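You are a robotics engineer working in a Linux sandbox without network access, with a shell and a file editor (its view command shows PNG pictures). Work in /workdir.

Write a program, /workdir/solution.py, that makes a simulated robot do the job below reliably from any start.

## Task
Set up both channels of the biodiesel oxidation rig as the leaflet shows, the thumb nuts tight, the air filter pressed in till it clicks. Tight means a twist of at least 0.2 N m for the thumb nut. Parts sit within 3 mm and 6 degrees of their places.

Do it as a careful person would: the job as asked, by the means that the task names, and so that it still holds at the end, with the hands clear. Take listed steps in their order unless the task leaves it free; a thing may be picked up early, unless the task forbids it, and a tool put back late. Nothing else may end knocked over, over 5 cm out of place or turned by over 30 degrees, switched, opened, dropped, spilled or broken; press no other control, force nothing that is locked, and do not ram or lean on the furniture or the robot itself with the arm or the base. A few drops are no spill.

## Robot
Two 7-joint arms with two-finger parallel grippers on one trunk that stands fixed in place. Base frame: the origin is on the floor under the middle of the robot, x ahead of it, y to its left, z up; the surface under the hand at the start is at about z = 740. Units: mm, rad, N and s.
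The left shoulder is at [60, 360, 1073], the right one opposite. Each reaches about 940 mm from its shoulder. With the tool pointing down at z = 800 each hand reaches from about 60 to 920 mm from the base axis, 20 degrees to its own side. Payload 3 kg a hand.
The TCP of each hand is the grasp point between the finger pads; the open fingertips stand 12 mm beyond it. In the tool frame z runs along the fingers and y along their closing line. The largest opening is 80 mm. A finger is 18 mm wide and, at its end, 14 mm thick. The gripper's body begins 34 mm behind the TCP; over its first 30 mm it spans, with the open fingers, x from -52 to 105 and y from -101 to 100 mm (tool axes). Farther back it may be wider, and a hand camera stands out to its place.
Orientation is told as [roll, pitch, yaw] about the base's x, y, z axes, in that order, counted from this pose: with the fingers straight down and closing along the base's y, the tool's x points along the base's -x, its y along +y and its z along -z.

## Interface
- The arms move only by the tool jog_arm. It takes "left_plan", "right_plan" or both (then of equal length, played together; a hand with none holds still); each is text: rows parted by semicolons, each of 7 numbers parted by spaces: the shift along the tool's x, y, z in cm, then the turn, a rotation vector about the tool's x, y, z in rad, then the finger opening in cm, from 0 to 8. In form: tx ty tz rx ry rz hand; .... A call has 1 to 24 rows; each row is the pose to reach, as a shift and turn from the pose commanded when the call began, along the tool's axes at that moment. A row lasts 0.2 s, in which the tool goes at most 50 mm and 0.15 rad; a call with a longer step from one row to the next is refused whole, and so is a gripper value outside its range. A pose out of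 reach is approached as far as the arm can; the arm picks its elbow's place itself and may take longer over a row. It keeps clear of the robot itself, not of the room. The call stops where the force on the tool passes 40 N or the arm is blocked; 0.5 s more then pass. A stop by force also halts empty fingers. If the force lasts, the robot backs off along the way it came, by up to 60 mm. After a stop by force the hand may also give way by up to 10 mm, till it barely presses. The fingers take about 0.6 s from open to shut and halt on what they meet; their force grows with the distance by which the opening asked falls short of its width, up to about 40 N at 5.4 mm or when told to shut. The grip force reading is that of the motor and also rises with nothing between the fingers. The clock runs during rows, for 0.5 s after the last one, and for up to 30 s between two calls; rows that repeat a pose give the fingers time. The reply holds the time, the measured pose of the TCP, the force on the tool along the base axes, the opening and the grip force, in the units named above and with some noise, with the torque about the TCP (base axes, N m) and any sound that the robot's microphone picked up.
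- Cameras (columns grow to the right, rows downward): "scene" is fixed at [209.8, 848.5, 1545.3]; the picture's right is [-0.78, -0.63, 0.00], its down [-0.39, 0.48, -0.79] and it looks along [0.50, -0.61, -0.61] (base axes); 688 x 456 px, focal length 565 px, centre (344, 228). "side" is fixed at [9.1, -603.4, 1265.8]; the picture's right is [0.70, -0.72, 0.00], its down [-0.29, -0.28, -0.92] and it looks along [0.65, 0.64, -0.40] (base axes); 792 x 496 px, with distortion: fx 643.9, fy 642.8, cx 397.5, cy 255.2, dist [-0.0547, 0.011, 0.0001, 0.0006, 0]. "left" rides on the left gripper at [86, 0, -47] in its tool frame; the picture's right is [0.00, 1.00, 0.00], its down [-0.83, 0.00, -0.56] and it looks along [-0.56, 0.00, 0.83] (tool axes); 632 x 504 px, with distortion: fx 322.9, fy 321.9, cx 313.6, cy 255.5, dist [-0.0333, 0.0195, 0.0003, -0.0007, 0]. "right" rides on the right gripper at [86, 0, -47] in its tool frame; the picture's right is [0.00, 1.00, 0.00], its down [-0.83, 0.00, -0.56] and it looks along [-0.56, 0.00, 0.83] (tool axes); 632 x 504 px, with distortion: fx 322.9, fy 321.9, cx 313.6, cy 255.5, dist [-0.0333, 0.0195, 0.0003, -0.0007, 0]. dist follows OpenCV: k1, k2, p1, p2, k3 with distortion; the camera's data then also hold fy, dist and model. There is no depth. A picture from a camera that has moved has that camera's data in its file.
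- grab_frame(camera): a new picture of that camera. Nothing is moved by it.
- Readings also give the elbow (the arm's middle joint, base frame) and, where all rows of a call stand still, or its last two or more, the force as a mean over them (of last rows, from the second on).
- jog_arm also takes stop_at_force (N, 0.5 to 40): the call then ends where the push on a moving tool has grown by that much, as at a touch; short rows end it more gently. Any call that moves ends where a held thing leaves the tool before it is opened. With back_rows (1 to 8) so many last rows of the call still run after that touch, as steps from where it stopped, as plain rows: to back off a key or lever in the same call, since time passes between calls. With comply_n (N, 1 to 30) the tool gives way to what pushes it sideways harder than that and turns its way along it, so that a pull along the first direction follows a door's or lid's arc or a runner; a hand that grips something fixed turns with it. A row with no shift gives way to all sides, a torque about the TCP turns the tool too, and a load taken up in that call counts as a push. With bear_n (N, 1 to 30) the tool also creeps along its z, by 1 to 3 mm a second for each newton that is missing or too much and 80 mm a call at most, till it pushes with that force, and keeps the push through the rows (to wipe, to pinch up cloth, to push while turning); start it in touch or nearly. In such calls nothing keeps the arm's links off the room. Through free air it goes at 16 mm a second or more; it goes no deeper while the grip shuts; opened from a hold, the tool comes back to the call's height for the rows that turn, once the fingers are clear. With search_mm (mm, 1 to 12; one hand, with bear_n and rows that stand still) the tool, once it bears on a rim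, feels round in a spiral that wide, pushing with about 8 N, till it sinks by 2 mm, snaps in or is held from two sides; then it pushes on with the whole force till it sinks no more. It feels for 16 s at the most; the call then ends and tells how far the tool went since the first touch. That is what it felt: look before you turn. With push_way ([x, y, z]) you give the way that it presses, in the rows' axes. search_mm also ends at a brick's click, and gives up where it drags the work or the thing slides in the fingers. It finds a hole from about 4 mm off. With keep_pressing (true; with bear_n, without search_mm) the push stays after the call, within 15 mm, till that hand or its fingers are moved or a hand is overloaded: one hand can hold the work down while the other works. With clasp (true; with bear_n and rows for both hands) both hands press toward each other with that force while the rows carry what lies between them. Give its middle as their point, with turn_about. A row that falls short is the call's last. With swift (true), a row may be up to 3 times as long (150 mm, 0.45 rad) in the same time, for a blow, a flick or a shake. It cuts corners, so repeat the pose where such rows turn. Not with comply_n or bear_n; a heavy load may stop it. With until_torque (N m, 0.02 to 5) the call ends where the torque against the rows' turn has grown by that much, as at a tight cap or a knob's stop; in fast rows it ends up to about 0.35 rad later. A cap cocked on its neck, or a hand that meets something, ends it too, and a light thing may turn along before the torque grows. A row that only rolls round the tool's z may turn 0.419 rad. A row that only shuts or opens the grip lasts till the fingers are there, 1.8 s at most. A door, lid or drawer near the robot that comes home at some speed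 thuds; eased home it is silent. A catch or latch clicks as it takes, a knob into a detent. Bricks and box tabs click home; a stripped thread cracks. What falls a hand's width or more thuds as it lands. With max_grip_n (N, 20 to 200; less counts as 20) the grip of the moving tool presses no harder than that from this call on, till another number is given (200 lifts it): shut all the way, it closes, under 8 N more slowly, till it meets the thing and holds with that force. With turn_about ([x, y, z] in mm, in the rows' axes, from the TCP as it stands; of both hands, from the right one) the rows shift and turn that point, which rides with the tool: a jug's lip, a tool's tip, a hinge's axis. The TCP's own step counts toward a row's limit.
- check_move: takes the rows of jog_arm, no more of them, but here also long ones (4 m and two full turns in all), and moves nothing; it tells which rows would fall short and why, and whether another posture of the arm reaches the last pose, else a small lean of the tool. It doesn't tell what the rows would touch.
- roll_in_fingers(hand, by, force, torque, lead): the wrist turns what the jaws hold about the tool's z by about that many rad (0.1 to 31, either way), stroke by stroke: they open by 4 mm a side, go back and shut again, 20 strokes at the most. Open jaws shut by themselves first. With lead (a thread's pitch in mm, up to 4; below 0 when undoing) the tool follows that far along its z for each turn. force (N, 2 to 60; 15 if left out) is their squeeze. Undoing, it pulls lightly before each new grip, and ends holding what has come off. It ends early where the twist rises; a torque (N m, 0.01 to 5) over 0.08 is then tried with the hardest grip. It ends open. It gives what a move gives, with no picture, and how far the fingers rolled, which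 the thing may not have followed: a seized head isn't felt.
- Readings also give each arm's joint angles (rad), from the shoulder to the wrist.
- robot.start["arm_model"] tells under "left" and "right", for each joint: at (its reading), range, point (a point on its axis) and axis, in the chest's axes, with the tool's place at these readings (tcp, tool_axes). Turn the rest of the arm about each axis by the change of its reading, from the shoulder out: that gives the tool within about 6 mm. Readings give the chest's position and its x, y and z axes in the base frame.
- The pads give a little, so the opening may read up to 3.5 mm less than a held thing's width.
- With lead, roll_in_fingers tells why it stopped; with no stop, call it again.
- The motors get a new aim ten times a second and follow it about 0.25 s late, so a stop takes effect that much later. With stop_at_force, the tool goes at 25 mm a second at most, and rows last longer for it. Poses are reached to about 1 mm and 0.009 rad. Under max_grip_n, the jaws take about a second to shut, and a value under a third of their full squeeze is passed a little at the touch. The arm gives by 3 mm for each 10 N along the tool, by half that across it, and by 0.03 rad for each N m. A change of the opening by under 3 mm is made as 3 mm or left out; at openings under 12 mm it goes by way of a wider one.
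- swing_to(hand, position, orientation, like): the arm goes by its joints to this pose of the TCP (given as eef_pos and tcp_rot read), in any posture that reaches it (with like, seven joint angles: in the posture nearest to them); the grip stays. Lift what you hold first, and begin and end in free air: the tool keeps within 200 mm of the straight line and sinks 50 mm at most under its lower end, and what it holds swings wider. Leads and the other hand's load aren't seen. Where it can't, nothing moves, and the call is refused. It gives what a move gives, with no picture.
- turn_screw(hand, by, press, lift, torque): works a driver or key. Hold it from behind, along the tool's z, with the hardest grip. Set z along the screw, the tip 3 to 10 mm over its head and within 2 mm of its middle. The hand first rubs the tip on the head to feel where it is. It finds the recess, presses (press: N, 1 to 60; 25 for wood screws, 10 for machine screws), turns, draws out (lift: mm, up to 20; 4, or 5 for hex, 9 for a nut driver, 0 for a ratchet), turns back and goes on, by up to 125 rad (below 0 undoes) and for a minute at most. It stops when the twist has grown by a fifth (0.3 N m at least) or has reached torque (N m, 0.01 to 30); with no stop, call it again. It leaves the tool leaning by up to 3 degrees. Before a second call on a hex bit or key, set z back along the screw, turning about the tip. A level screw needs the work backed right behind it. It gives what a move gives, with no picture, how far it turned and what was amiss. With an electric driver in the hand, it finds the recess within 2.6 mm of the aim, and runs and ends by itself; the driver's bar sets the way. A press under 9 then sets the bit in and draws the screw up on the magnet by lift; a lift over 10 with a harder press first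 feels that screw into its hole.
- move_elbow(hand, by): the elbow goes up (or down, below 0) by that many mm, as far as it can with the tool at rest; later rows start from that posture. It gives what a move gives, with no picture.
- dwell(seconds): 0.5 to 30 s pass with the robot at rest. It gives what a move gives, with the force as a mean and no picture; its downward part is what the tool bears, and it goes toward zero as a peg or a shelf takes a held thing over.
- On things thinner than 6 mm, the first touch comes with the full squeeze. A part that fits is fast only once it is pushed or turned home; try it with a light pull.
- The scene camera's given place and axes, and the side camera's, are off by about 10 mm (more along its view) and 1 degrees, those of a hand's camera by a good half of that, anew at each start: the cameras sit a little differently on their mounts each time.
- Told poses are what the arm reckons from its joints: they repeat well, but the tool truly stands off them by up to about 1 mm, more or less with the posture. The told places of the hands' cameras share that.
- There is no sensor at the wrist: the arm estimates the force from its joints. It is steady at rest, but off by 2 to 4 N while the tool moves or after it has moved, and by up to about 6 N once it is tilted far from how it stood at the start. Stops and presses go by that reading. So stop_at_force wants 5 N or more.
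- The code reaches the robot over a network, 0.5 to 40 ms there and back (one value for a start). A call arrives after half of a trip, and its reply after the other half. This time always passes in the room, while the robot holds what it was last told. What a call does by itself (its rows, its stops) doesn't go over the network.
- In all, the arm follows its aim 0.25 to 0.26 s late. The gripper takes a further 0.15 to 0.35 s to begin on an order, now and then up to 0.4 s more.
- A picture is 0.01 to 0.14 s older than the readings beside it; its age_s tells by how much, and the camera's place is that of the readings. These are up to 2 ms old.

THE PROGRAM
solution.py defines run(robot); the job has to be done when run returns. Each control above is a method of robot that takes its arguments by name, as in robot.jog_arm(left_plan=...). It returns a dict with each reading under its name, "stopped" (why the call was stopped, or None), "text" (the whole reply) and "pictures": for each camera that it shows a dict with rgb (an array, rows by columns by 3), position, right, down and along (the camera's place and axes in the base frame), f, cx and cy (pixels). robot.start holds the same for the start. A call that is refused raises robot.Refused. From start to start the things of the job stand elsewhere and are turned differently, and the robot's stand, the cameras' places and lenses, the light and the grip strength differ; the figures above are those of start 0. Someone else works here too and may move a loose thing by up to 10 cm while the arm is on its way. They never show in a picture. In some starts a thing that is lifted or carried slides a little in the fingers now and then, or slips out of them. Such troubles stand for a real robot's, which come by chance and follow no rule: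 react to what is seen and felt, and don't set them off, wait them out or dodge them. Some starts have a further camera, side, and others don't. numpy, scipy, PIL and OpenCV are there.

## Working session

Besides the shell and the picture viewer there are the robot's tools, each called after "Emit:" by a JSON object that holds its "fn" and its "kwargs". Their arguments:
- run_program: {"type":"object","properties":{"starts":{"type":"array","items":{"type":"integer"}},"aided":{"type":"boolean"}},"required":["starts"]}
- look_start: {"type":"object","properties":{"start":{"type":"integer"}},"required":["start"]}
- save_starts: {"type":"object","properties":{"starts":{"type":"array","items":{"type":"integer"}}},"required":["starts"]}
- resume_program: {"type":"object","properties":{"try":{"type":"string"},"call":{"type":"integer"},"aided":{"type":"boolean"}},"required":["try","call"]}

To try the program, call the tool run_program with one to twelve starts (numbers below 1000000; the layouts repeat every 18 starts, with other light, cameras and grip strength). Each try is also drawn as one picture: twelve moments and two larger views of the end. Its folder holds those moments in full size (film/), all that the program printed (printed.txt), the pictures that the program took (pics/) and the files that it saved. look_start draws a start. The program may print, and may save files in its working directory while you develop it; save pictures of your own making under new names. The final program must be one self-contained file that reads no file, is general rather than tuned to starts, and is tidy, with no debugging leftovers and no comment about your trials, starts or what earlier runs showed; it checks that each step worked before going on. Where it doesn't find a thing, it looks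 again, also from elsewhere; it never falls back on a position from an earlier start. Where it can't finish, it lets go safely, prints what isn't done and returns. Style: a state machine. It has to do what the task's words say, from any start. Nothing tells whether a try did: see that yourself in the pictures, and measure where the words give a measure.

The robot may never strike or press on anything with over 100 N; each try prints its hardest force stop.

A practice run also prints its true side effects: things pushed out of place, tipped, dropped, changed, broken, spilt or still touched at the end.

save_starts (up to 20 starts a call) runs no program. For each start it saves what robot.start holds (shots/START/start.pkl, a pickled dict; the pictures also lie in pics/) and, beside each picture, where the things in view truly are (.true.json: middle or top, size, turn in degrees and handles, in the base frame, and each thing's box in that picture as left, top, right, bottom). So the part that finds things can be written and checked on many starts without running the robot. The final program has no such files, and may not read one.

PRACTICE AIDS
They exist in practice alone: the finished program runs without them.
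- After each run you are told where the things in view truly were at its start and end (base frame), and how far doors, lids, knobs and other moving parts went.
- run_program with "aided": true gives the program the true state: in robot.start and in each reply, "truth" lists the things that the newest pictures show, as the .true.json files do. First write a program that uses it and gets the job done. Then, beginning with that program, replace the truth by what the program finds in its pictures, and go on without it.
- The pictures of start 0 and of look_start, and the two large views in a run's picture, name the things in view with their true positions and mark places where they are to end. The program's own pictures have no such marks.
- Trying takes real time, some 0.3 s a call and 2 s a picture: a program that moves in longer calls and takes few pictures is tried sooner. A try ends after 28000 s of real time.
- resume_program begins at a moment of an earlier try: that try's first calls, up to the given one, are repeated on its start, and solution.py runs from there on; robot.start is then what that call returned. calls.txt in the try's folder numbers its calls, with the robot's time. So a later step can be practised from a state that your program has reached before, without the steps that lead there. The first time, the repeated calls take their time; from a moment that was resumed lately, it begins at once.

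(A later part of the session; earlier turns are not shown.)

View /workdir/v/a.png

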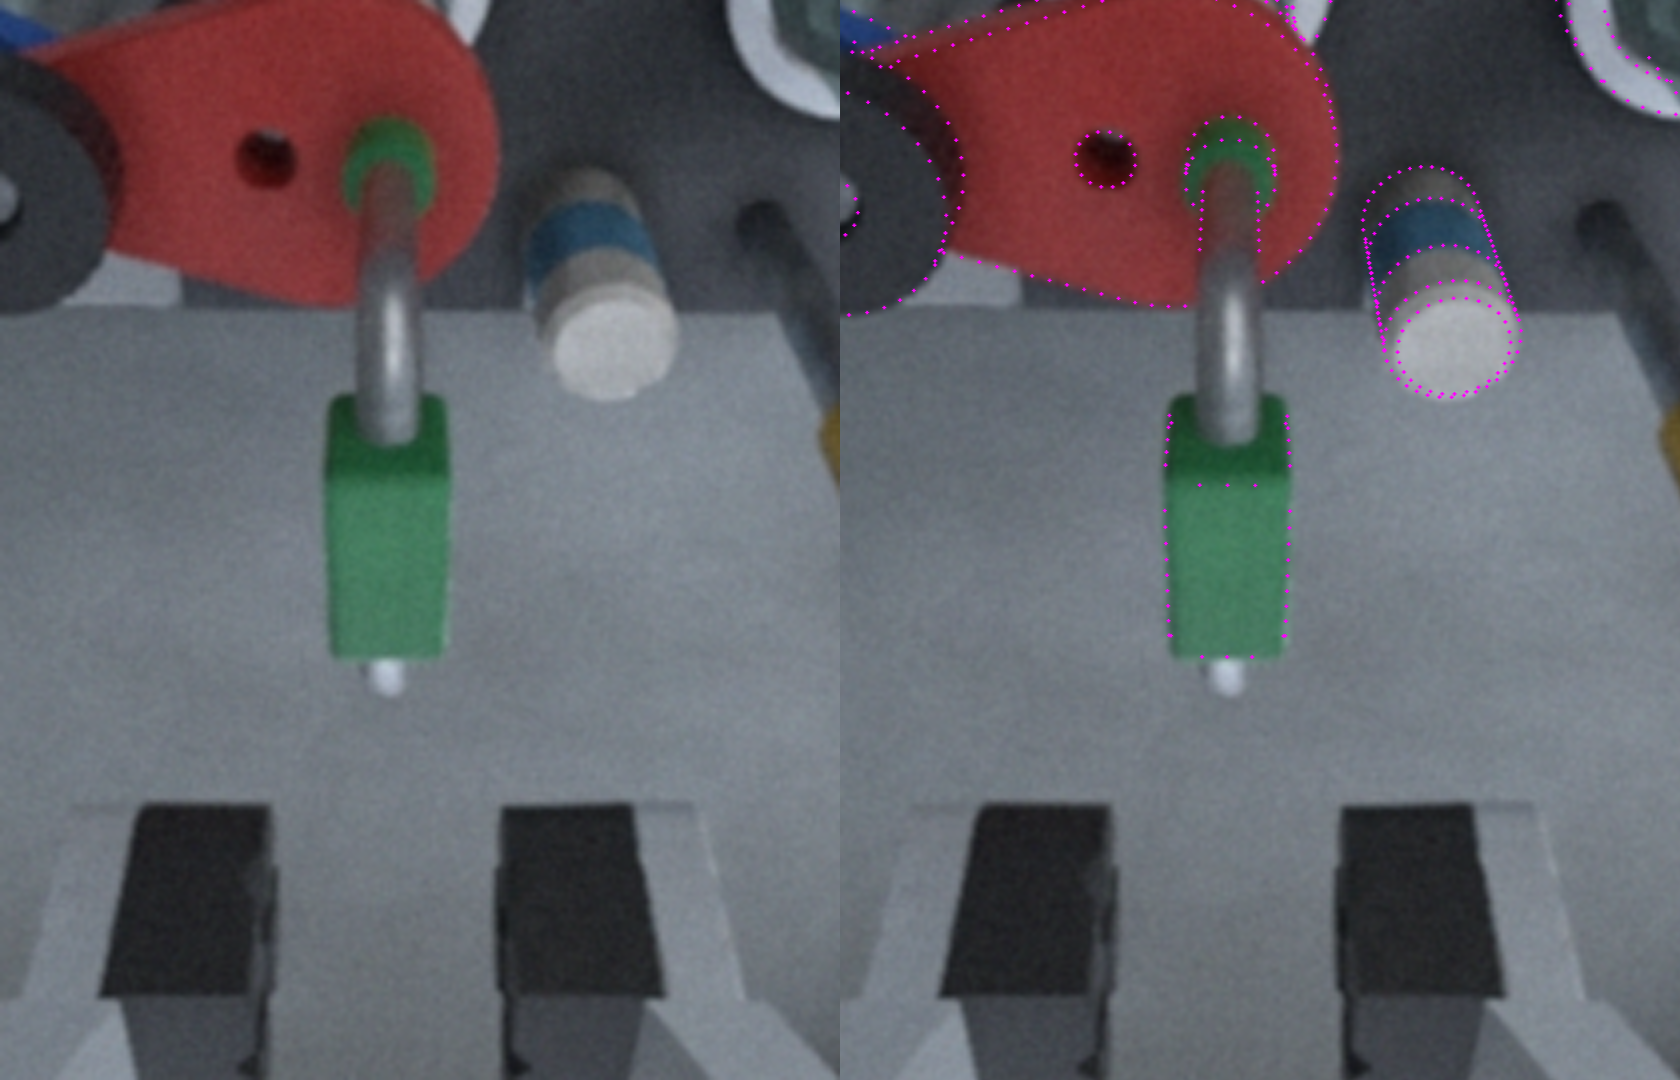

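View /workdir/v/b.png

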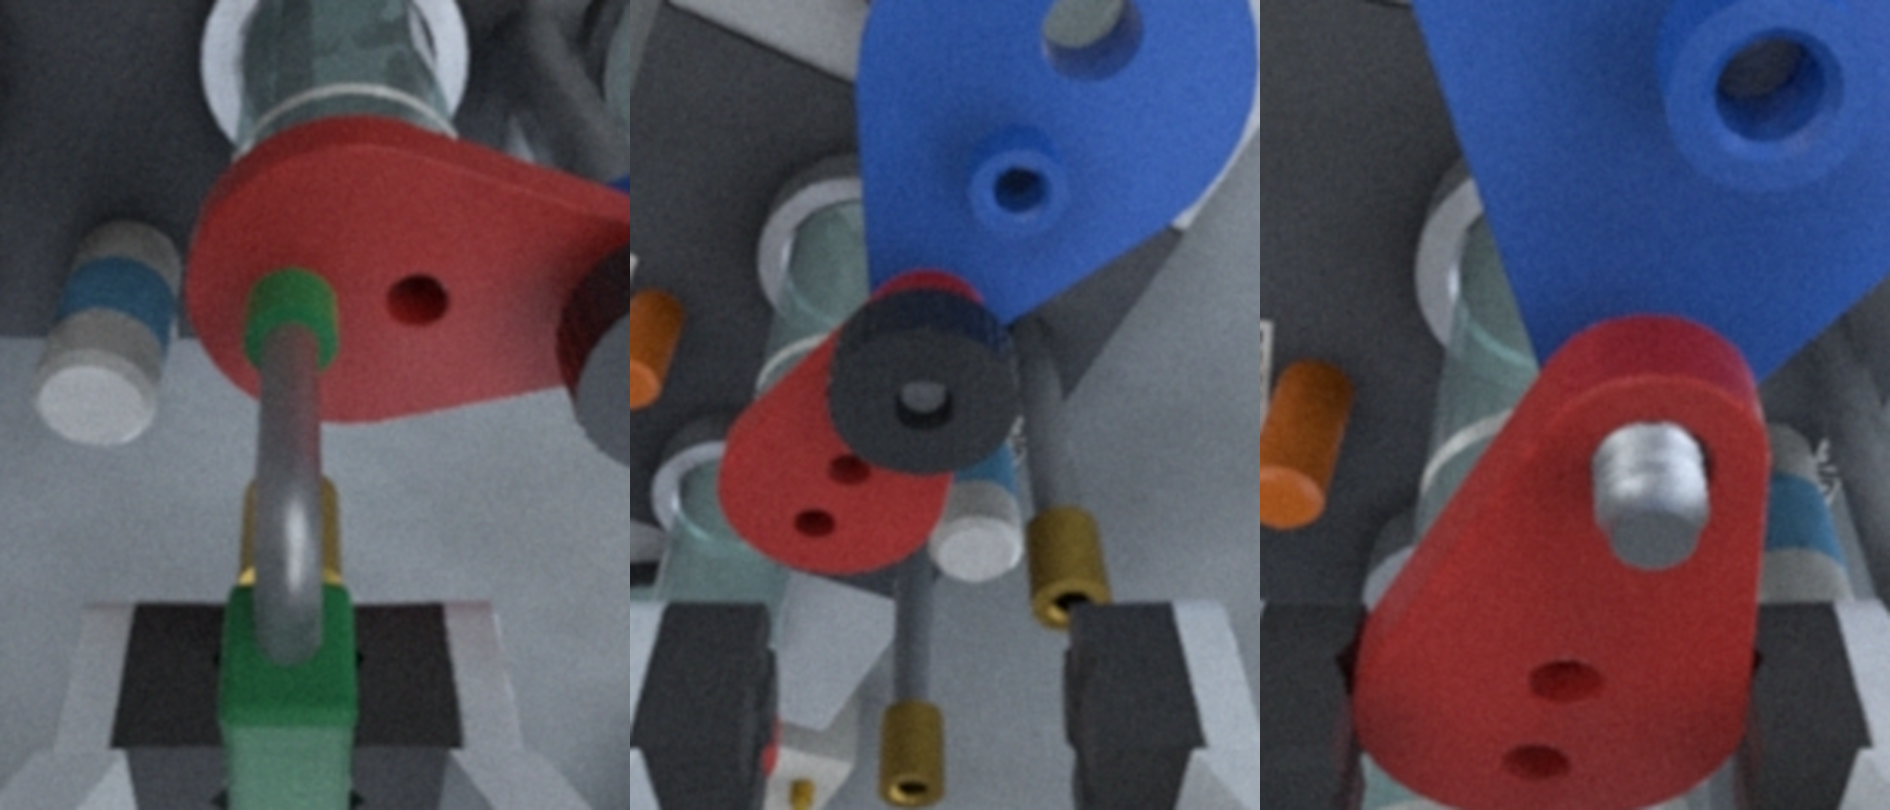

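```bash
cd /workdir && wc -l src/*.py dev/*.py && cat src/f_job.py
```

```text
  431 src/a_vision.py
  184 src/b_shapes.py
   96 src/c_finding.py
  166 src/d_arm.py
  142 src/e_planning.py
  430 src/f_job.py
   69 dev/main.py
   29 dev/rec.py
   24 dev/survey.py
   18 dev/x1.py
 1589 total


# ---------------------------------------------------------------- the job

CHANNELS = {1: " of channel A", -1: " of channel B", 0: ""}
STEPS = [("filter", 0), ("probe", 0), ("sleeve", -1), ("sleeve", 1), ("tube", -1), ("tube", 1), ("cup", 1), ("cup", -1),
         ("cover", -1), ("cover", 1), ("head", 1), ("head", -1), ("nut", -1), ("nut", 1), ("lance", -1), ("lance", 1),
         ("electrode", 1), ("electrode", -1), ("bridge", 1), ("bridge", -1)]
LOOSE = ("cover", "head", "cup", "sleeve", "nut")
LEAST_SHARE = {"tube": 0.3, "cup": 0.3, "nut": 0.65, "sleeve": 0.52}
THREAD_PITCH = 1.25
NUT_TORQUE = 0.35


def note(*words):
    pass


class Part(Body):
    def __init__(self, name, T):
        super().__init__(SHAPES[name], T)
        self.name, self.kind = name, KINDS[name]
        self.step = None

    @property
    def least_share(self):
        return LEAST_SHARE.get(self.name, 0.5)


def spanning(a, b, offset):
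    """The upright pose whose x axis runs from a to b, with their middle at offset on it."""
    return pose(*(a + b) / 2, np.arctan2(b[1] - a[1], b[0] - a[0])) @ pose(-offset)


def upright(T):
    return pose(*T[:3, 3], yaw_of(T))


class Job:
    """The state machine. Each state is a method that returns the next one."""

    def __init__(self, robot):
        self.robot = robot
        self.arms = {side: Arm(robot, name) for side, name in ((1, "left"), (-1, "right"))}
        self.arm = None
        self.rig, self.racks, self.parts = None, [], []
        self.todo = list(STEPS)
        self.part = self.hold = self.held = None
        self.tries, self.shifting = 0, False

    def run(self, state=None):
        state = state or self.find_rig
        while state:
            note("STATE", state.__name__, self)
            state = state()

    # ---- what is known

    @property
    def scene(self):
        return [self.rig] + self.racks + self.parts

    def others(self):
        return [body for body in self.scene if body is not self.part]

    def placed(self, name, side):
        return next(part for part in self.parts if part.step == (name, side))

    def seat(self, name, side):
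        """The pose that a part has when it is home."""
        rig = self.rig.T
        if name in ("lance", "electrode", "bridge"):
            head, cover = self.placed("head", side).T, self.placed("cover", side).T
            if name == "lance":
                return spanning(apply(head, (-7, 0, 15)), apply(rig, (PORT_X, side * PORT_Y, 141)), 25) @ pose(z=-105)
            if name == "bridge":
                return spanning(apply(head, (7, 0, 15)), apply(cover, (12, 0, 23)), 0) @ pose(z=-14)
            return pose(*apply(cover, (-9, 0, 15 - 58)))
        return rig @ {"filter": pose(AIR_X, 0, DECK - 12), "probe": pose(PROBE_X, 0, DECK - 36),
                      "sleeve": pose(0, side * WELL_Y, 10), "tube": pose(0, side * WELL_Y, 13),
                      "cup": pose(0, side * RING_Y, DECK), "cover": pose(0, side * RING_Y, 118, -side * np.pi / 2),
                      "head": pose(0, side * WELL_Y, 126, side * np.pi / 2), "nut": pose(0, side * POST_Y, 141)}[name]

    def on_bench(self, body):
        """Whether a body stands clear of the rig and the racks."""
        if apply(inv(self.rig.T), body.T[:3, 3])[0] > 85:
            return False
        for fixed in [self.rig] + self.racks:
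            p = apply(inv(fixed.T), body.T[:3, 3])[:2]
            if ((p > fixed.shape.lo[:2] - 8) & (p < fixed.shape.hi[:2] + 8)).all():
                return False
        return all(np.linalg.norm((part.T - body.T)[:2, 3]) > 24 for part in self.parts)

    # ---- moving and looking

    def use(self, arm):
        """Make this the working arm, with the other one out of its way."""
        if arm is not self.arm:
            self.rest(self.arms[-arm.side])
        self.arm = arm

    def rest(self, arm):
        self.travel(arm, tool_pose(arm.shoulder + (400, 40 * arm.side, -30)))

    def travel(self, arm, target, load=None):
        arm.local = arm.frame
        points = obstacles(self.others() if load else self.scene)
        return arm.move(*plan_way(arm, target, points, load), step=35 if load else 48)

    def aim_camera(self, arm, spot, distance, yaw, pitch=0.0):
        T = tool_pose((0, 0, 0), yaw, pitch)
        camera = T @ MOUNT
        T[:3, 3] = spot - camera[:3, 3] - distance * camera[:3, 2]
        self.travel(arm, T)
        return arm.look()

    def look(self, arm, hosts=()):
        """A picture, with its place set right by the fixed things in it."""
        view = arm.look()
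        if self.held is not None:
            self.part.T = view.T @ inv(arm.mount) @ self.held
        unknowns = [Unknown([view], ARM_PLAY)] + [Unknown([h], (0.5, 0.5, 0.2, 0.003, 0.003, 0.02)) for h in hosts]
        before = view.T
        shares, seen = fit([view], [self.rig] + self.racks + list(hosts), unknowns, self.scene, (4, 2.5, 2, 1.5))
        note("look", untwist(inv(before) @ view.T) * [1, 1, 1, 1e3, 1e3, 1e3], shares, seen, *[u.value for u in unknowns[1:]])
        arm.trust(view)
        return view

    # ---- states: getting to know the bench

    def find_rig(self):
        turns = [pose(yaw=a) for a in np.arange(-0.48, 0.5, 0.06)]
        places = [(x, y, BENCH) for x in range(560, 900, 100) for y in range(-300, 301, 100)]
        for arm in self.arms.values():
            view = arm.view_of(self.robot.start["pictures"][arm.name])
            found = seek([view], SHAPES["rig"], [], places, turns, 52, 6, (10, 10, 10, 0.03, 0.03, 0.05))
            if found and found[0][0] > 0.65:
                self.rig = Body(SHAPES["rig"], upright(found[0][1].T))
                self.rig.T[2, 3] = BENCH
                return self.survey
        return self.finish

    def survey(self):
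        views = {}
        for side, arm in self.arms.items():
            self.use(arm)
            views[side] = self.calibrate(arm)
            for x, y in ((-140, 200), (-120, 330)):
                self.travel(arm, self.rig.T @ tool_pose((x, y * side, 250)))
                views[side].append(self.look(arm))
            self.find_rack(side, views[side][1:])
        self.find_loose(views)
        return self.choose

    def calibrate(self, arm):
        sightings = []
        spot = apply(self.rig.T, (-5, 25 * arm.side, 70))
        ahead = arm.azimuth(spot)
        for back, distance, yaw, pitch in ((0, 250, ahead + 1.4 * arm.side, 0), (0, 240, ahead, -0.45),
                                           (0, 250, ahead - 1.4 * arm.side, 0), (50, 290, 0, 0)):
            view = self.aim_camera(arm, spot - (back, 0, 0), distance, yaw, pitch)
            found = seek([view], SHAPES["rig"], [], [self.rig.T[:3, 3]], [pose(yaw=yaw_of(self.rig.T))], 30, 3,
                         (10, 10, 10, 0.03, 0.03, 0.03), heights=(-8, 0, 8))
            sightings += [(view, body) for share, body in found if share > 0.6]
        told = arm.calibrate(sightings)
        if arm.side == 1:
            self.rig.T = told
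        arm.frame = arm.local = self.rig.T @ inv(told)
        note("calibrated", len(sightings), untwist(inv(MOUNT) @ arm.mount), untwist(told))
        view = sightings[-1][0]
        view.T = arm.frame @ view.T
        return [view]

    def places(self, side):
        return [apply(self.rig.T, (x, y * side, 0)) for x in range(-200, 101, 60) for y in range(-60, 540, 60)]

    def find_rack(self, side, views):
        turns = [pose(yaw=yaw_of(self.rig.T) + a) for a in np.arange(-0.3, 0.31, 0.075)]
        for name in SLOTS:
            if any(rack.shape is SHAPES[name] for rack in self.racks):
                continue
            for share, found in seek(views, full_rack(name), self.scene, self.places(side), turns, 30, 6, (6, 6, 0, 0, 0, 0.05)):
                note(name, share, untwist(found.T))
                if share > 0.5 and np.sign(found.T[1, 3] - self.rig.T[1, 3]) == side:
                    self.racks.append(Body(SHAPES[name], found.T))
                    self.parts += [Part(kind, found.T @ slot) for kind, slot in SLOTS[name]]

    def find_loose(self, views):
        """Find the missing loose parts in the views of each side."""
        for name in LOOSE:
            missing = 2 - sum(part.name == name for part in self.parts)
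            turns = [pose(yaw=a) for a in (np.arange(0, 6.2, 0.3) if KINDS[name].facings else [0])]
            spread = (4, 4, 0, 0, 0, 0.15 * (len(turns) > 1))
            found = [pair for side in views if missing for pair in seek(
                views[side], SHAPES[name], self.scene, self.places(side), turns, 30, 3, spread, missing, allowed=self.on_bench)]
            for share, body in sorted(found, key=lambda pair: -pair[0]):
                part = Part(name, body.T)
                note(name, share, untwist(body.T), missing and share > part.least_share and self.on_bench(part))
                if missing and share > part.least_share and self.on_bench(part):
                    self.parts.append(part)
                    missing -= 1

    # ---- states: one part

    def choose(self):
        if not self.todo:
            return self.finish
        name, side = self.todo[0]
        seat = raised(self.seat(name, side), KINDS[name].short)
        arms = self.arms[side or -1], self.arms[-side or 1]
        free = sorted((part for part in self.parts if part.name == name and part.step is None), key=lambda part: -side * part.T[1, 3])
        for self.part in free:
            points, self.hold = obstacles(self.others()), None
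            for arm in arms:
                self.hold = plan_hold(arm, self.part.kind, self.part.T, seat, points, self.hold.merit + 1 if self.hold else -9) or self.hold
            self.shifting = self.hold is None
            if self.shifting and name in LOOSE:
                self.hold = self.plan_aside(arms, seat, points)
            if self.hold:
                h = self.hold
                note("plan", h.arm.name, self.shifting, h.merit, h.take[:3, 3], heading(h.take), h.put[:3, 3], heading(h.put), np.pi - lean_of(h.put))
                self.use(self.hold.arm)
                return self.approach
        return self.finish

    def plan_aside(self, arms, seat, points):
        """A hold for moving a hemmed-in part to a free spot from which it can be brought to its seat."""
        part = self.part
        for arm in arms:
            for x, y in [(x, y) for y in range(230, 420, 30) for x in (-120, -160, -80)]:
                spot = self.rig.T @ pose(x, y * arm.side, 0, yaw_of(inv(self.rig.T) @ seat))
                if clearance(points, spot, np.r_[part.shape.lo, part.shape.hi][None]) > 15 and plan_hold(arm, part.kind, spot, seat, points):
                    hold = plan_shift(arm, part, spot, points)
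                    if hold:
                        return hold
        return None

    def approach(self):
        arm, part, hold = self.arm, self.part, self.hold
        arm.opening = min(hold.width + 16, WIDE_OPEN)
        self.travel(arm, raised(hold.take, max(50, BENCH + TALLEST_LOOSE + 20 - hold.take[2, 3])))
        view = self.look(arm)
        before = part.T
        racked = part.name not in LOOSE
        spread = (2, 2, 0.3 * racked, 0.03 * racked, 0.03 * racked, 0.1 * bool(part.kind.facings))
        found = seek([view], part.shape, self.others(), [before[:3, 3]], [pose(*-before[:3, 3]) @ before], 6, 1.5, spread)
        note("located", *[(s, untwist(inv(before) @ b.T) * [1, 1, 1, 1e3, 1e3, 1e3]) for s, b in found])
        if not found or found[0][0] < part.least_share:
            turns = [pose(yaw=a) for a in (np.arange(0, 6.2, 0.2) if part.kind.facings else [0])]
            places = before[:3, 3] + grid(100, 40)
            found = seek([view], part.shape, self.others(), places, turns, 20, 2.5, spread)
            note("relocated", *[(s, untwist(inv(before) @ b.T)) for s, b in found])
            if not found or found[0][0] < part.least_share:
                return self.finish
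            part.T = found[0][1].T
            return self.choose
        part.T = found[0][1].T
        hold.take = part.T @ inv(before) @ hold.take
        return self.grasp

    def grasp(self):
        arm, part, hold = self.arm, self.part, self.hold
        arm.opening = min(hold.width + TAKE, WIDE_OPEN)
        top = apply(part.T, part.shape.skin)[:, 2].max()
        arm.move(raised(hold.take, top + 18 - hold.take[2, 3]))
        stopped = arm.move(hold.take, step=6, stop_at_force=8)
        note("down", stopped, untwist(inv(hold.take) @ arm.tool))
        if stopped:
            return self.finish
        arm.grip(0)
        note("gap", arm.gap, arm.force)
        if self.shifting:
            return self.shift
        if not -4 < arm.gap - hold.width < 2:
            return self.finish
        view = self.look(arm)
        tool = view.T @ inv(arm.mount)
        lean = 0.02 * (part.name not in LOOSE)
        standing = Unknown([part], (1, 1, 0.1, lean, lean, 0.05), inv(part.T) @ pose(*apply(part.T, part.kind.grip)))
        shares, seen = fit([view], [part], [standing], self.scene, (8, 5, 3, 2, 1.5))
        self.held = inv(tool) @ part.T
        note("gripped", shares, seen, standing.value * [1, 1, 1, 1e3, 1e3, 1e3], apply(self.held, part.kind.grip))
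        return self.carry

    def shift(self):
        arm, part, hold = self.arm, self.part, self.hold
        load = Body(part.shape, inv(hold.take) @ part.T)
        self.travel(arm, raised(hold.put, 15), load)
        arm.move(hold.put, step=2, stop_at_force=8)
        part.T = upright(hold.put @ load.T)
        arm.grip(hold.width + TAKE)
        arm.move(raised(arm.goal, 40))
        return self.choose

    def home(self):
        """The tool's pose that brings the held part to its seat."""
        seat = self.seat(*self.todo[0])
        if self.part.kind.facings:
            options = [seat] + [seat @ pose(yaw=np.pi)] * (self.part.name == "bridge")
            return min((T @ inv(self.held) for T in options), key=lambda T: abs(wrap(heading(T) - heading(self.hold.put))))
        return seat @ pose(yaw=heading(self.hold.put) - heading(seat @ inv(self.held))) @ inv(self.held)

    def hosts(self):
        name, side = self.todo[0]
        names = {"lance": ("head",), "electrode": ("cover",), "bridge": ("head", "cover")}.get(name, ())
        return [self.placed(host, side) for host in names]

    def carry(self):
        arm, part = self.arm, self.part
        stopped = self.travel(arm, raised(self.home(), part.kind.entries[0] + 12), Body(part.shape, self.held))
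        note("carried", stopped, arm.gap)
        if stopped:
            return self.finish
        self.tries = 0
        return self.align

    def see_held(self, hosts=()):
        """Find in a new picture how the part sits in the fingers; it may have slid there."""
        arm, part = self.arm, self.part
        view = self.look(arm, hosts)
        tool = view.T @ inv(arm.mount)
        part.T = tool @ self.held
        shifts = np.array([x * tool[:3, 0] - z * UP for x in np.arange(-3, 3.1, 0.75) for z in np.arange(-3, 15, 0.75)])
        guesses = [Body(part.shape, tool @ turn(y=a) @ self.held) for a in np.arange(-0.15, 0.16, 0.025)]
        scores = np.array([edge_match([view], body, self.others(), shifts, 1) for body in guesses])
        scores -= 0.01 * np.abs(shifts @ tool[:3, 0]) + 0.01 * np.abs(np.arange(-6, 7))[:, None]
        k, n = np.unravel_index(scores.argmax(), scores.shape)
        slid = Body(part.shape, pose(*shifts[n]) @ guesses[k].T)
        results = []
        for body, spread in ((part, (0.4, 0.3, 0.4, 0.005, 0.01, 0.01)), (slid, (0.7, 0.3, 1, 0.005, 0.02, 0.01))):
            results.append(fit([view], [body], [Unknown([body], spread, inv(body.T) @ tool)], self.others() + [body], (4, 2.5, 2, 1.5))[0][0])
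        milli = [1, 1, 1, 1e3, 1e3, 1e3]
        note("in hand", *results, untwist(inv(tool) @ part.T @ inv(self.held)) * milli, untwist(inv(tool) @ slid.T @ inv(self.held)) * milli)
        if results[1] > results[0] + 0.1:
            part.T = slid.T
        self.held = inv(tool) @ part.T

    def align(self):
        self.see_held(self.hosts())
        return self.insert

    def lower(self, home, bottom, force=8):
        """Go down the seat's axis to bottom over home, slowly wherever the part enters something."""
        marks = self.part.kind.entries + (0,)
        height, poses = self.arm.goal[2, 3] - home[2, 3], []
        while height > bottom:
            ahead = [height - mark - 2.5 for mark in marks if height > mark - 2.5]
            height = max(height - np.clip(min(ahead, default=0), 1.5, 25), bottom)
            poses.append(raised(home, height))
        return self.arm.play(poses, stop_at_force=force)

    def gap_to_seat(self):
        return (self.arm.tool @ self.held - self.home() @ self.held)[:3, 3]

    def insert(self):
        arm, kind = self.arm, self.part.kind
        home = self.home()
        arm.move(raised(home, kind.entries[0] + 4))
        note("hover", self.gap_to_seat())
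        for attempt in range(4):
            stopped = self.lower(home, kind.short or -5)
            note("lowered", bool(stopped), self.gap_to_seat(), arm.force)
            enough = {"nut": 12}.get(self.part.name, kind.short + 2)
            if self.gap_to_seat()[2] < enough:
                return self.secure
            self.see_held()
            left = self.gap_to_seat()[2]
            if left < enough:
                return self.secure
            arm.play([arm.goal] * 2, bear_n=10, search_mm=4, push_way=list(-arm.tool[2, :3]))
            note("searched", self.gap_to_seat(), arm.force, arm.reply["text"].splitlines()[-1])
            if self.gap_to_seat()[2] > left - 1.5:
                break
            home = pose(*self.gap_to_seat()[:2]) @ self.home()
        return self.finish

    def secure(self):
        arm, part = self.arm, self.part
        if part.name == "nut":
            for _ in range(4):
                arm.read(self.robot.roll_in_fingers(hand=arm.name, by=31, force=15, torque=NUT_TORQUE, lead=THREAD_PITCH))
                arm.resync()
                note("rolled", arm.reply["text"].splitlines()[-2:], self.gap_to_seat())
                if self.gap_to_seat()[2] < 1.5 or "twist" in arm.reply["text"]:
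                    break
        return self.release

    def press(self):
        """Push the filter home with the shut fingertips."""
        part, points = self.part, obstacles(self.others())
        top = apply(self.seat(*self.todo[0]), (0, 0, part.shape.hi[2] + 12))
        options = [(arm, tool_pose(top, yaw)) for arm in self.arms.values() for yaw in np.arange(-3.1, 3.1, 0.05)]
        arm, tool = max(options, key=lambda option: rate(*option, 60, hand_boxes(0), points))
        self.use(arm)
        arm.opening = 0.0
        self.travel(arm, raised(tool, 40))
        self.look(arm)
        arm.move(raised(tool, 14))
        arm.move(raised(tool, -3), step=1.5, stop_at_force=6)
        note("touched", (arm.tool - tool)[:3, 3], arm.force, arm.reply["text"].splitlines()[-1])
        arm.play([arm.goal] * 10, bear_n=28)
        note("pressed", (arm.tool - tool)[:3, 3], arm.force, arm.reply["text"].splitlines()[-1])
        arm.move(raised(tool, 40))
        return self.check

    def release(self):
        arm, part = self.arm, self.part
        part.T = arm.tool @ self.held
        self.held = None
        arm.grip(part.kind.width + LET_GO)
        arm.move(raised(arm.goal, 45), step=15)
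        return self.press if part.name == "filter" else self.check

    def check(self):
        arm, part = self.arm, self.part
        seat = self.seat(*self.todo[0])
        view = self.look(arm)
        part.T = seat if part.name != "bridge" else upright(part.T)
        moved = Unknown([part], (1.5, 1.5, 1.5, 0.02, 0.02, 0.05))
        shares, seen = fit([view], [part], [moved], self.scene)
        note("check", shares, seen, moved.value * [1, 1, 1, 1e3, 1e3, 1e3])
        part.T = upright(part.T)
        part.T[2, 3] = seat[2, 3]
        part.step = self.todo.pop(0)
        return self.choose

    def finish(self):
        for name, side in self.todo:
            print("Not done: the %s%s" % (KINDS[name].title, CHANNELS[side]))
        return None
```

```bash
cd /workdir && cat src/d_arm.py src/e_planning.py
```

```text
# ---------------------------------------------------------------- the arms

DOWN = np.diag([-1.0, 1.0, -1.0, 1.0])
MOUNT = np.array([[0, -0.82684, -0.56244, 85.7], [1, 0, 0, 0.2], [0, -0.56244, 0.82684, -47.3], [0, 0, 0, 1]])
WIDE_OPEN = 80.0
ARM_LENGTH = 719.0
ARM_PLAY = (0.5, 0.5, 0.5, 0.0015, 0.0015, 0.0015)
BENCH = 740.0


def tool_pose(position, yaw=0.0, pitch=0.0):
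    return pose(*position, yaw) @ turn(y=pitch) @ DOWN


def heading(tool):
    return float(np.arctan2(-tool[0, 1], tool[1, 1]))


def raised(T, by):
    return pose(z=by) @ T


def camera_pose(picture):
    T = np.eye(4)
    T[:3, :3] = Rotation.from_matrix(np.array([picture[k] for k in ("right", "down", "along")], float).T).as_matrix()
    T[:3, 3] = picture["position"]
    return T


class Arm:
    """One arm with its camera.

    The robot's own poses are called told. All others are in the room's frame, which the
    pictures define: frame takes told poses there, and local does so near the newest picture.
    """

    def __init__(self, robot, name):
        start = robot.start
        self.robot, self.name = robot, name
        self.side = 1 if name == "left" else -1
        self.shoulder = np.add(start["arm_model"][name]["point"][0], start["chest position"])
        self.mount, self.frame, self.local = MOUNT.copy(), np.eye(4), np.eye(4)
        self.aim = camera_pose(start["pictures"][name]) @ inv(MOUNT)
        self.bias = np.array(start[name + "_eef_pos"]) - self.aim[:3, 3]
        self.doubt = 0.1
        self.opening = WIDE_OPEN
        self.read(start)

    def read(self, reply):
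        self.reply = reply
        self.told = pose(*(np.array(reply[self.name + "_eef_pos"]) - self.bias))
        self.told[:3, :3] = Rotation.from_euler("xyz", reply[self.name + "_tcp_rot"]).as_matrix() @ DOWN[:3, :3]
        self.gap = reply[self.name + "_finger_gap"]
        self.force = np.array(reply[self.name + "_force"])

    @property
    def tool(self):
        return self.local @ self.told

    @property
    def goal(self):
        return self.local @ self.aim

    def view_of(self, picture):
        told = camera_pose(picture) @ inv(MOUNT)
        view = View(picture, self.frame @ told @ self.mount, Body(finger_shape(self.gap), inv(self.mount)))
        view.told = told
        return view

    def look(self):
        view = self.view_of(self.robot.grab_frame(camera=self.name)["pictures"][self.name])
        self.told = view.told
        return view

    def trust(self, view):
        """Steer by the place that a fit has given to this view."""
        self.local = view.T @ inv(view.told @ self.mount)

    def azimuth(self, point):
        return float(np.arctan2(point[1] - self.shoulder[1], point[0] - self.shoulder[0]))

    def winding(self, tool):
        """The tool's heading, counted on the wrist's own turn."""
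        middle = self.azimuth(tool[:3, 3]) - 0.765 * self.side
        return middle + wrap(heading(tool) - middle)

    def spare_reach(self, tool):
        """How many mm the arm has to spare at this pose; below 0 it falls short."""
        middle = self.azimuth(tool[:3, 3]) - 0.765 * self.side
        if abs(self.winding(tool) - middle) > 2.78:
            return -100.0
        to_wrist = tool[:3, 3] - 207 * tool[:3, 2] - self.shoulder
        along = to_wrist @ tool[:3, 2]
        return ARM_LENGTH - np.hypot(np.sqrt(to_wrist @ to_wrist - along ** 2) - 88, along)

    def way(self, A, B, step=45.0):
        """Poses from A to B, which turn the way round that the wrist can go."""
        yaws = self.winding(A), self.winding(B)
        a, b = (np.r_[T[:3, 3], yaw, untwist(pose(yaw=-yaw) @ T @ DOWN)[3:]] for T, yaw in zip((A, B), yaws))
        n = int(np.ceil(max(np.linalg.norm((b - a)[:3]) / step, np.linalg.norm((b - a)[3:]) / 0.135, 1)))
        return [pose(*v[:4]) @ turn(*v[4:]) @ DOWN for v in np.linspace(a, b, n + 1)[1:]]

    def play(self, poses, **options):
        """Run through the poses. Returns why the robot stopped short, or None."""
        rows = [inv(self.local) @ T for T in poses]
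        while rows:
            steps = [untwist(inv(self.aim) @ T) for T in rows[:24]]
            count = next((k for k, s in enumerate(steps) if k and np.linalg.norm(s[3:]) > 2.9), len(steps))
            plan = "; ".join(" ".join("%.5f" % v for v in (*s[:3] / 10, *s[3:], self.opening / 10)) for s in steps[:count])
            self.read(self.robot.jog_arm(**{self.name + "_plan": plan}, **options))
            if self.reply["stopped"] or "bear_n" in options:
                self.resync()
                return self.reply["stopped"]
            self.aim, rows = rows[count - 1], rows[count:]
        return None

    def resync(self):
        """After a call that chose its own end, the commanded pose is about the measured one."""
        self.aim, self.doubt = self.told.copy(), 1.0

    def settle(self):
        """At rest in free air the measured pose tells what is commanded."""
        error = untwist(inv(self.aim) @ self.told)
        surprising = np.linalg.norm(error[:3]) > 2.5 or np.linalg.norm(error[3:]) > 0.02
        gain = 1.0 if surprising else self.doubt / (self.doubt + 0.3)
        self.aim = self.aim @ twist(gain * error)
        self.doubt = 1.0 if surprising else (1 - gain) * self.doubt + 0.02

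    def move(self, *targets, step=45.0, **options):
        """Go through free air to each target in turn."""
        poses = [self.goal]
        for target in targets:
            poses += self.way(poses[-1], target, step) + [target]
        stopped = self.play(poses[1:], **options)
        if not stopped:
            self.settle()
        return stopped

    def grip(self, opening):
        self.opening = float(np.clip(opening, 0, WIDE_OPEN))
        self.play([self.goal] * 3)

    def calibrate(self, sightings):
        """Find the camera's true mount from views, each with the rig as that view alone places it.

        Returns the rig's told pose.
        """
        def misfit(v):
            rig, mount = pose(*v[6:]), MOUNT @ twist(v[:6])
            errors = [untwist(inv(view.told @ mount @ inv(view.T) @ seen.T) @ rig) / ([1] * 3 + [0.004] * 3)
                      for view, seen in sightings]
            return np.r_[np.ravel(errors), v[:3] / 10, v[3:6] / 0.01, v[8] - BENCH]

        first = sightings[0][1].T
        v = least_squares(misfit, np.r_[np.zeros(6), first[:3, 3], yaw_of(first)], loss="soft_l1", x_scale="jac").x
        self.mount, rig = MOUNT @ twist(v[:6]), Body(SHAPES["rig"], pose(*v[6:]))
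        views = [view for view, _ in sightings]
        for view in views:
            view.T, view.hand.T = view.told @ self.mount, inv(self.mount)
        mount = Unknown(views, [5] * 3 + [0.01] * 3)
        unknowns = [mount, Unknown([rig], (3, 3, 0.7, 0, 0, 0.02))] + [Unknown([view], ARM_PLAY) for view in views]
        fit(views, [rig], unknowns, [rig], (4, 2.5, 2, 1.5))
        self.mount = self.mount @ twist(mount.value)
        return rig.T


# ---------------------------------------------------------------- holds and ways

@dataclass(frozen=True)
class Kind:
    """How a part is handled."""
    title: str
    grip: tuple          # the TCP's place on it
    width: float         # its width there
    entries: tuple       # heights over its seat at which it enters something, the first one first
    facings: tuple = ()  # the tool's possible headings on it, the better one first; none if it is round
    flat: bool = False   # whether it is too low for a leaning hand
    slack: float = 0.0   # how much higher it may be gripped
    short: float = 0.0   # how far over its seat the hand leaves it, to be pressed or screwed home


@dataclass
class Hold:
    """An arm's poses for taking a part and for putting it down, and the part's width in that grip."""
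    merit: float
    arm: Arm
    take: np.ndarray
    put: np.ndarray
    width: float


TAKE, LET_GO = 9.0, 5.0    # how much wider than a part the fingers stand
TALLEST_LOOSE = 70.0
ENDWISE = (np.pi, 0.0)
ACROSS = tuple(end + a for end in ENDWISE for a in (0, -0.12, 0.12, -0.24, 0.24))
KINDS = {"filter": Kind("air filter", (0, 0, 62), 22, (12,), short=8),
         "probe": Kind("temperature probe", (0, 0, 62), 14, (36,)),
         "sleeve": Kind("heat sleeve", (0, 0, 60), 46, (45,), slack=2),
         "tube": Kind("reaction tube", (0, 0, 112), 32, (55,)),
         "cup": Kind("measuring cup", (0, 0, 64), 50, (8,)),
         "cover": Kind("cup cover", (0, 0, 16.5), 54, (27, 7), ACROSS, flat=True),
         "head": Kind("tube head", (0, 0, 17), 38, (19, 7), ACROSS, flat=True),
         "nut": Kind("thumb nut", (0, 0, 16), 26, (11,), flat=True),
         "lance": Kind("air lance", (25, 0, 142.5), 12, (105, 12), ENDWISE[::-1]),
         "electrode": Kind("electrode", (0, 0, 78), 18, (58,), slack=4),
         "bridge": Kind("vapour bridge", (0, 0, 51.5), 12, (14,), ENDWISE)}


def hand_boxes(opening):
    """The room that the hand takes, as boxes in the tool's frame."""
    boxes = [(-19, -101, -200, 19, 101, -34), (-52, -18, -200, -19, 18, -44), (72, -15, -200, 106, 15, -46),
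             (19, -6, -200, 72, 6, -60), (-55, -55, -200, 55, 55, -95)]
    for thickness, tip in ((15, 12), (17.5, 5), (20, -1), (23, -8), (27, -15)):
        boxes += [(-10, opening / 2, -34, 10, opening / 2 + thickness, tip),
                  (-10, -opening / 2 - thickness, -34, 10, -opening / 2, tip)]
    return np.array(boxes, float)


def clearance(points, T, boxes, most=20.0):
    """The distance from the points to the boxes at pose T, up to most."""
    q = apply(inv(T), points)
    q = q[((q > boxes[:, :3].min(0) - most) & (q < boxes[:, 3:].max(0) + most)).all(1)]
    for box in boxes:
        gaps = np.maximum(np.maximum(box[:3] - q, q - box[3:]), 0)
        most = np.sqrt((gaps ** 2).sum(1).min(initial=most ** 2))
    return most


def obstacles(bodies):
    return np.vstack([apply(body.T, body.shape.skin) for body in bodies])


def rate(arm, tool, lift, boxes, points):
    """The merit of a tool pose, up to 10, from the room and the reach that it leaves; below 0 it can't be used."""
    spare = min(arm.spare_reach(tool), arm.spare_reach(raised(tool, lift)) + 3)
    room = clearance(points, tool, boxes, 7.0) if spare > 5 else 0
    if room < 1.8:
        return -1.0
    return room + 0.15 * min(spare, 20) - 0.3 * abs(arm.winding(tool) - arm.azimuth(tool[:3, 3]))


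def grips(arm, kind, T, rise, pitch, opening, points):
    """The tool's poses on a part at T, each with its merit."""
    grip = np.add(kind.grip, (0, 0, rise))
    middle = apply(T, grip)
    near = points[(np.linalg.norm(points[:, :2] - middle[:2], axis=1) < 135) & (points[:, 2] > middle[2] - 30)]
    if pitch:
        near = np.vstack([near, near - 20 * UP])
    boxes, lift = hand_boxes(opening), max(BENCH + 170 - T[2, 3], 0)
    tools = [T @ tool_pose(grip, yaw, pitch) for yaw in kind.facings or np.linspace(-np.pi, np.pi, 144, endpoint=False)]
    return [(rate(arm, tool, lift, boxes, near), tool) for tool in tools]


def plan_hold(arm, kind, start, seat, points, to_beat=-9.0):
    """The best hold for bringing a part from start to seat, or None."""
    best = None
    for pitch in (0,) if kind.flat else (0, -0.08, 0.08, -0.16, 0.16, -0.24, 0.24, -0.32, 0.32, -0.4, 0.4):
        for rise in np.unique((0, kind.slack)):
            cost = 12 * abs(pitch) + 0.2 * rise
            if 10 - cost < to_beat + 0.5:
                continue
            puts = grips(arm, kind, seat, rise, pitch, kind.width + LET_GO, points)
            if max(merit for merit, _ in puts) <= max(to_beat + cost, 0):
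                continue
            takes = grips(arm, kind, start, rise, pitch, kind.width + TAKE, points)
            if not kind.facings:
                takes, puts = ([max(options, key=lambda option: option[0])] for options in (takes, puts))
            for rank, ((a, take), (b, put)) in enumerate(zip(takes, puts)):
                merit = min(a, b) - cost - 0.2 * rank
                if min(a, b) > 0 and merit > to_beat:
                    best, to_beat = Hold(merit, arm, take, put, kind.width), merit
    return best


def plan_shift(arm, part, spot, points):
    """The best hold for moving a part to a spot on the bench, a plate by any grip that is firm; or None."""
    if not part.kind.facings:
        return plan_hold(arm, part.kind, part.T, spot, points)
    best, outline = None, part.shape.samples[part.shape.samples[:, 2] == 15, :3]
    for yaw in np.arange(-np.pi, np.pi, 0.05):
        hold = tool_pose((0, 0, part.kind.grip[2]), yaw)
        q = apply(inv(hold), outline)
        a, b = q[q[:, 1].argmin()], q[q[:, 1].argmax()]
        width, skew = b[1] - a[1], abs(b[0] - a[0])
        hold = hold @ pose(*(a + b)[:2] / 2)
        if width < WIDE_OPEN - 3 and skew < 19:
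            take, put, boxes = part.T @ hold, spot @ hold, hand_boxes(min(width + TAKE, WIDE_OPEN))
            merit = min(rate(arm, T, 100, boxes, points) for T in (take, put))
            if merit > 0 and (best is None or merit - 0.3 * skew > best.merit):
                best = Hold(merit - 0.3 * skew, arm, take, put, width)
    return best


def plan_way(arm, target, points, load=None):
    """Corners of the lowest clear way to the target; load is a body given in the tool's frame."""
    start, boxes = arm.goal, hand_boxes(arm.opening)
    below = max(12, apply(load.T, load.shape.skin)[:, 2].max()) if load else 12
    for height in np.arange(max(min(start[2, 3], target[2, 3]), BENCH + TALLEST_LOOSE + below + 8), 1150, 8):
        a, b = (raised(T, max(height - T[2, 3], 0)) for T in (start, target))
        high = points[points[:, 2] > height - (170 if load else 50)]
        if all(clearance(high, T, boxes) > 12 and
               (load is None or clearance(high, T @ load.T, np.r_[load.shape.lo, load.shape.hi][None]) > 12)
               for T in [a] + arm.way(a, b, 15)):
            break
    corners = [a] * bool(height > start[2, 3]) + [b] * bool(height > target[2, 3])
    return corners + [target]
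```

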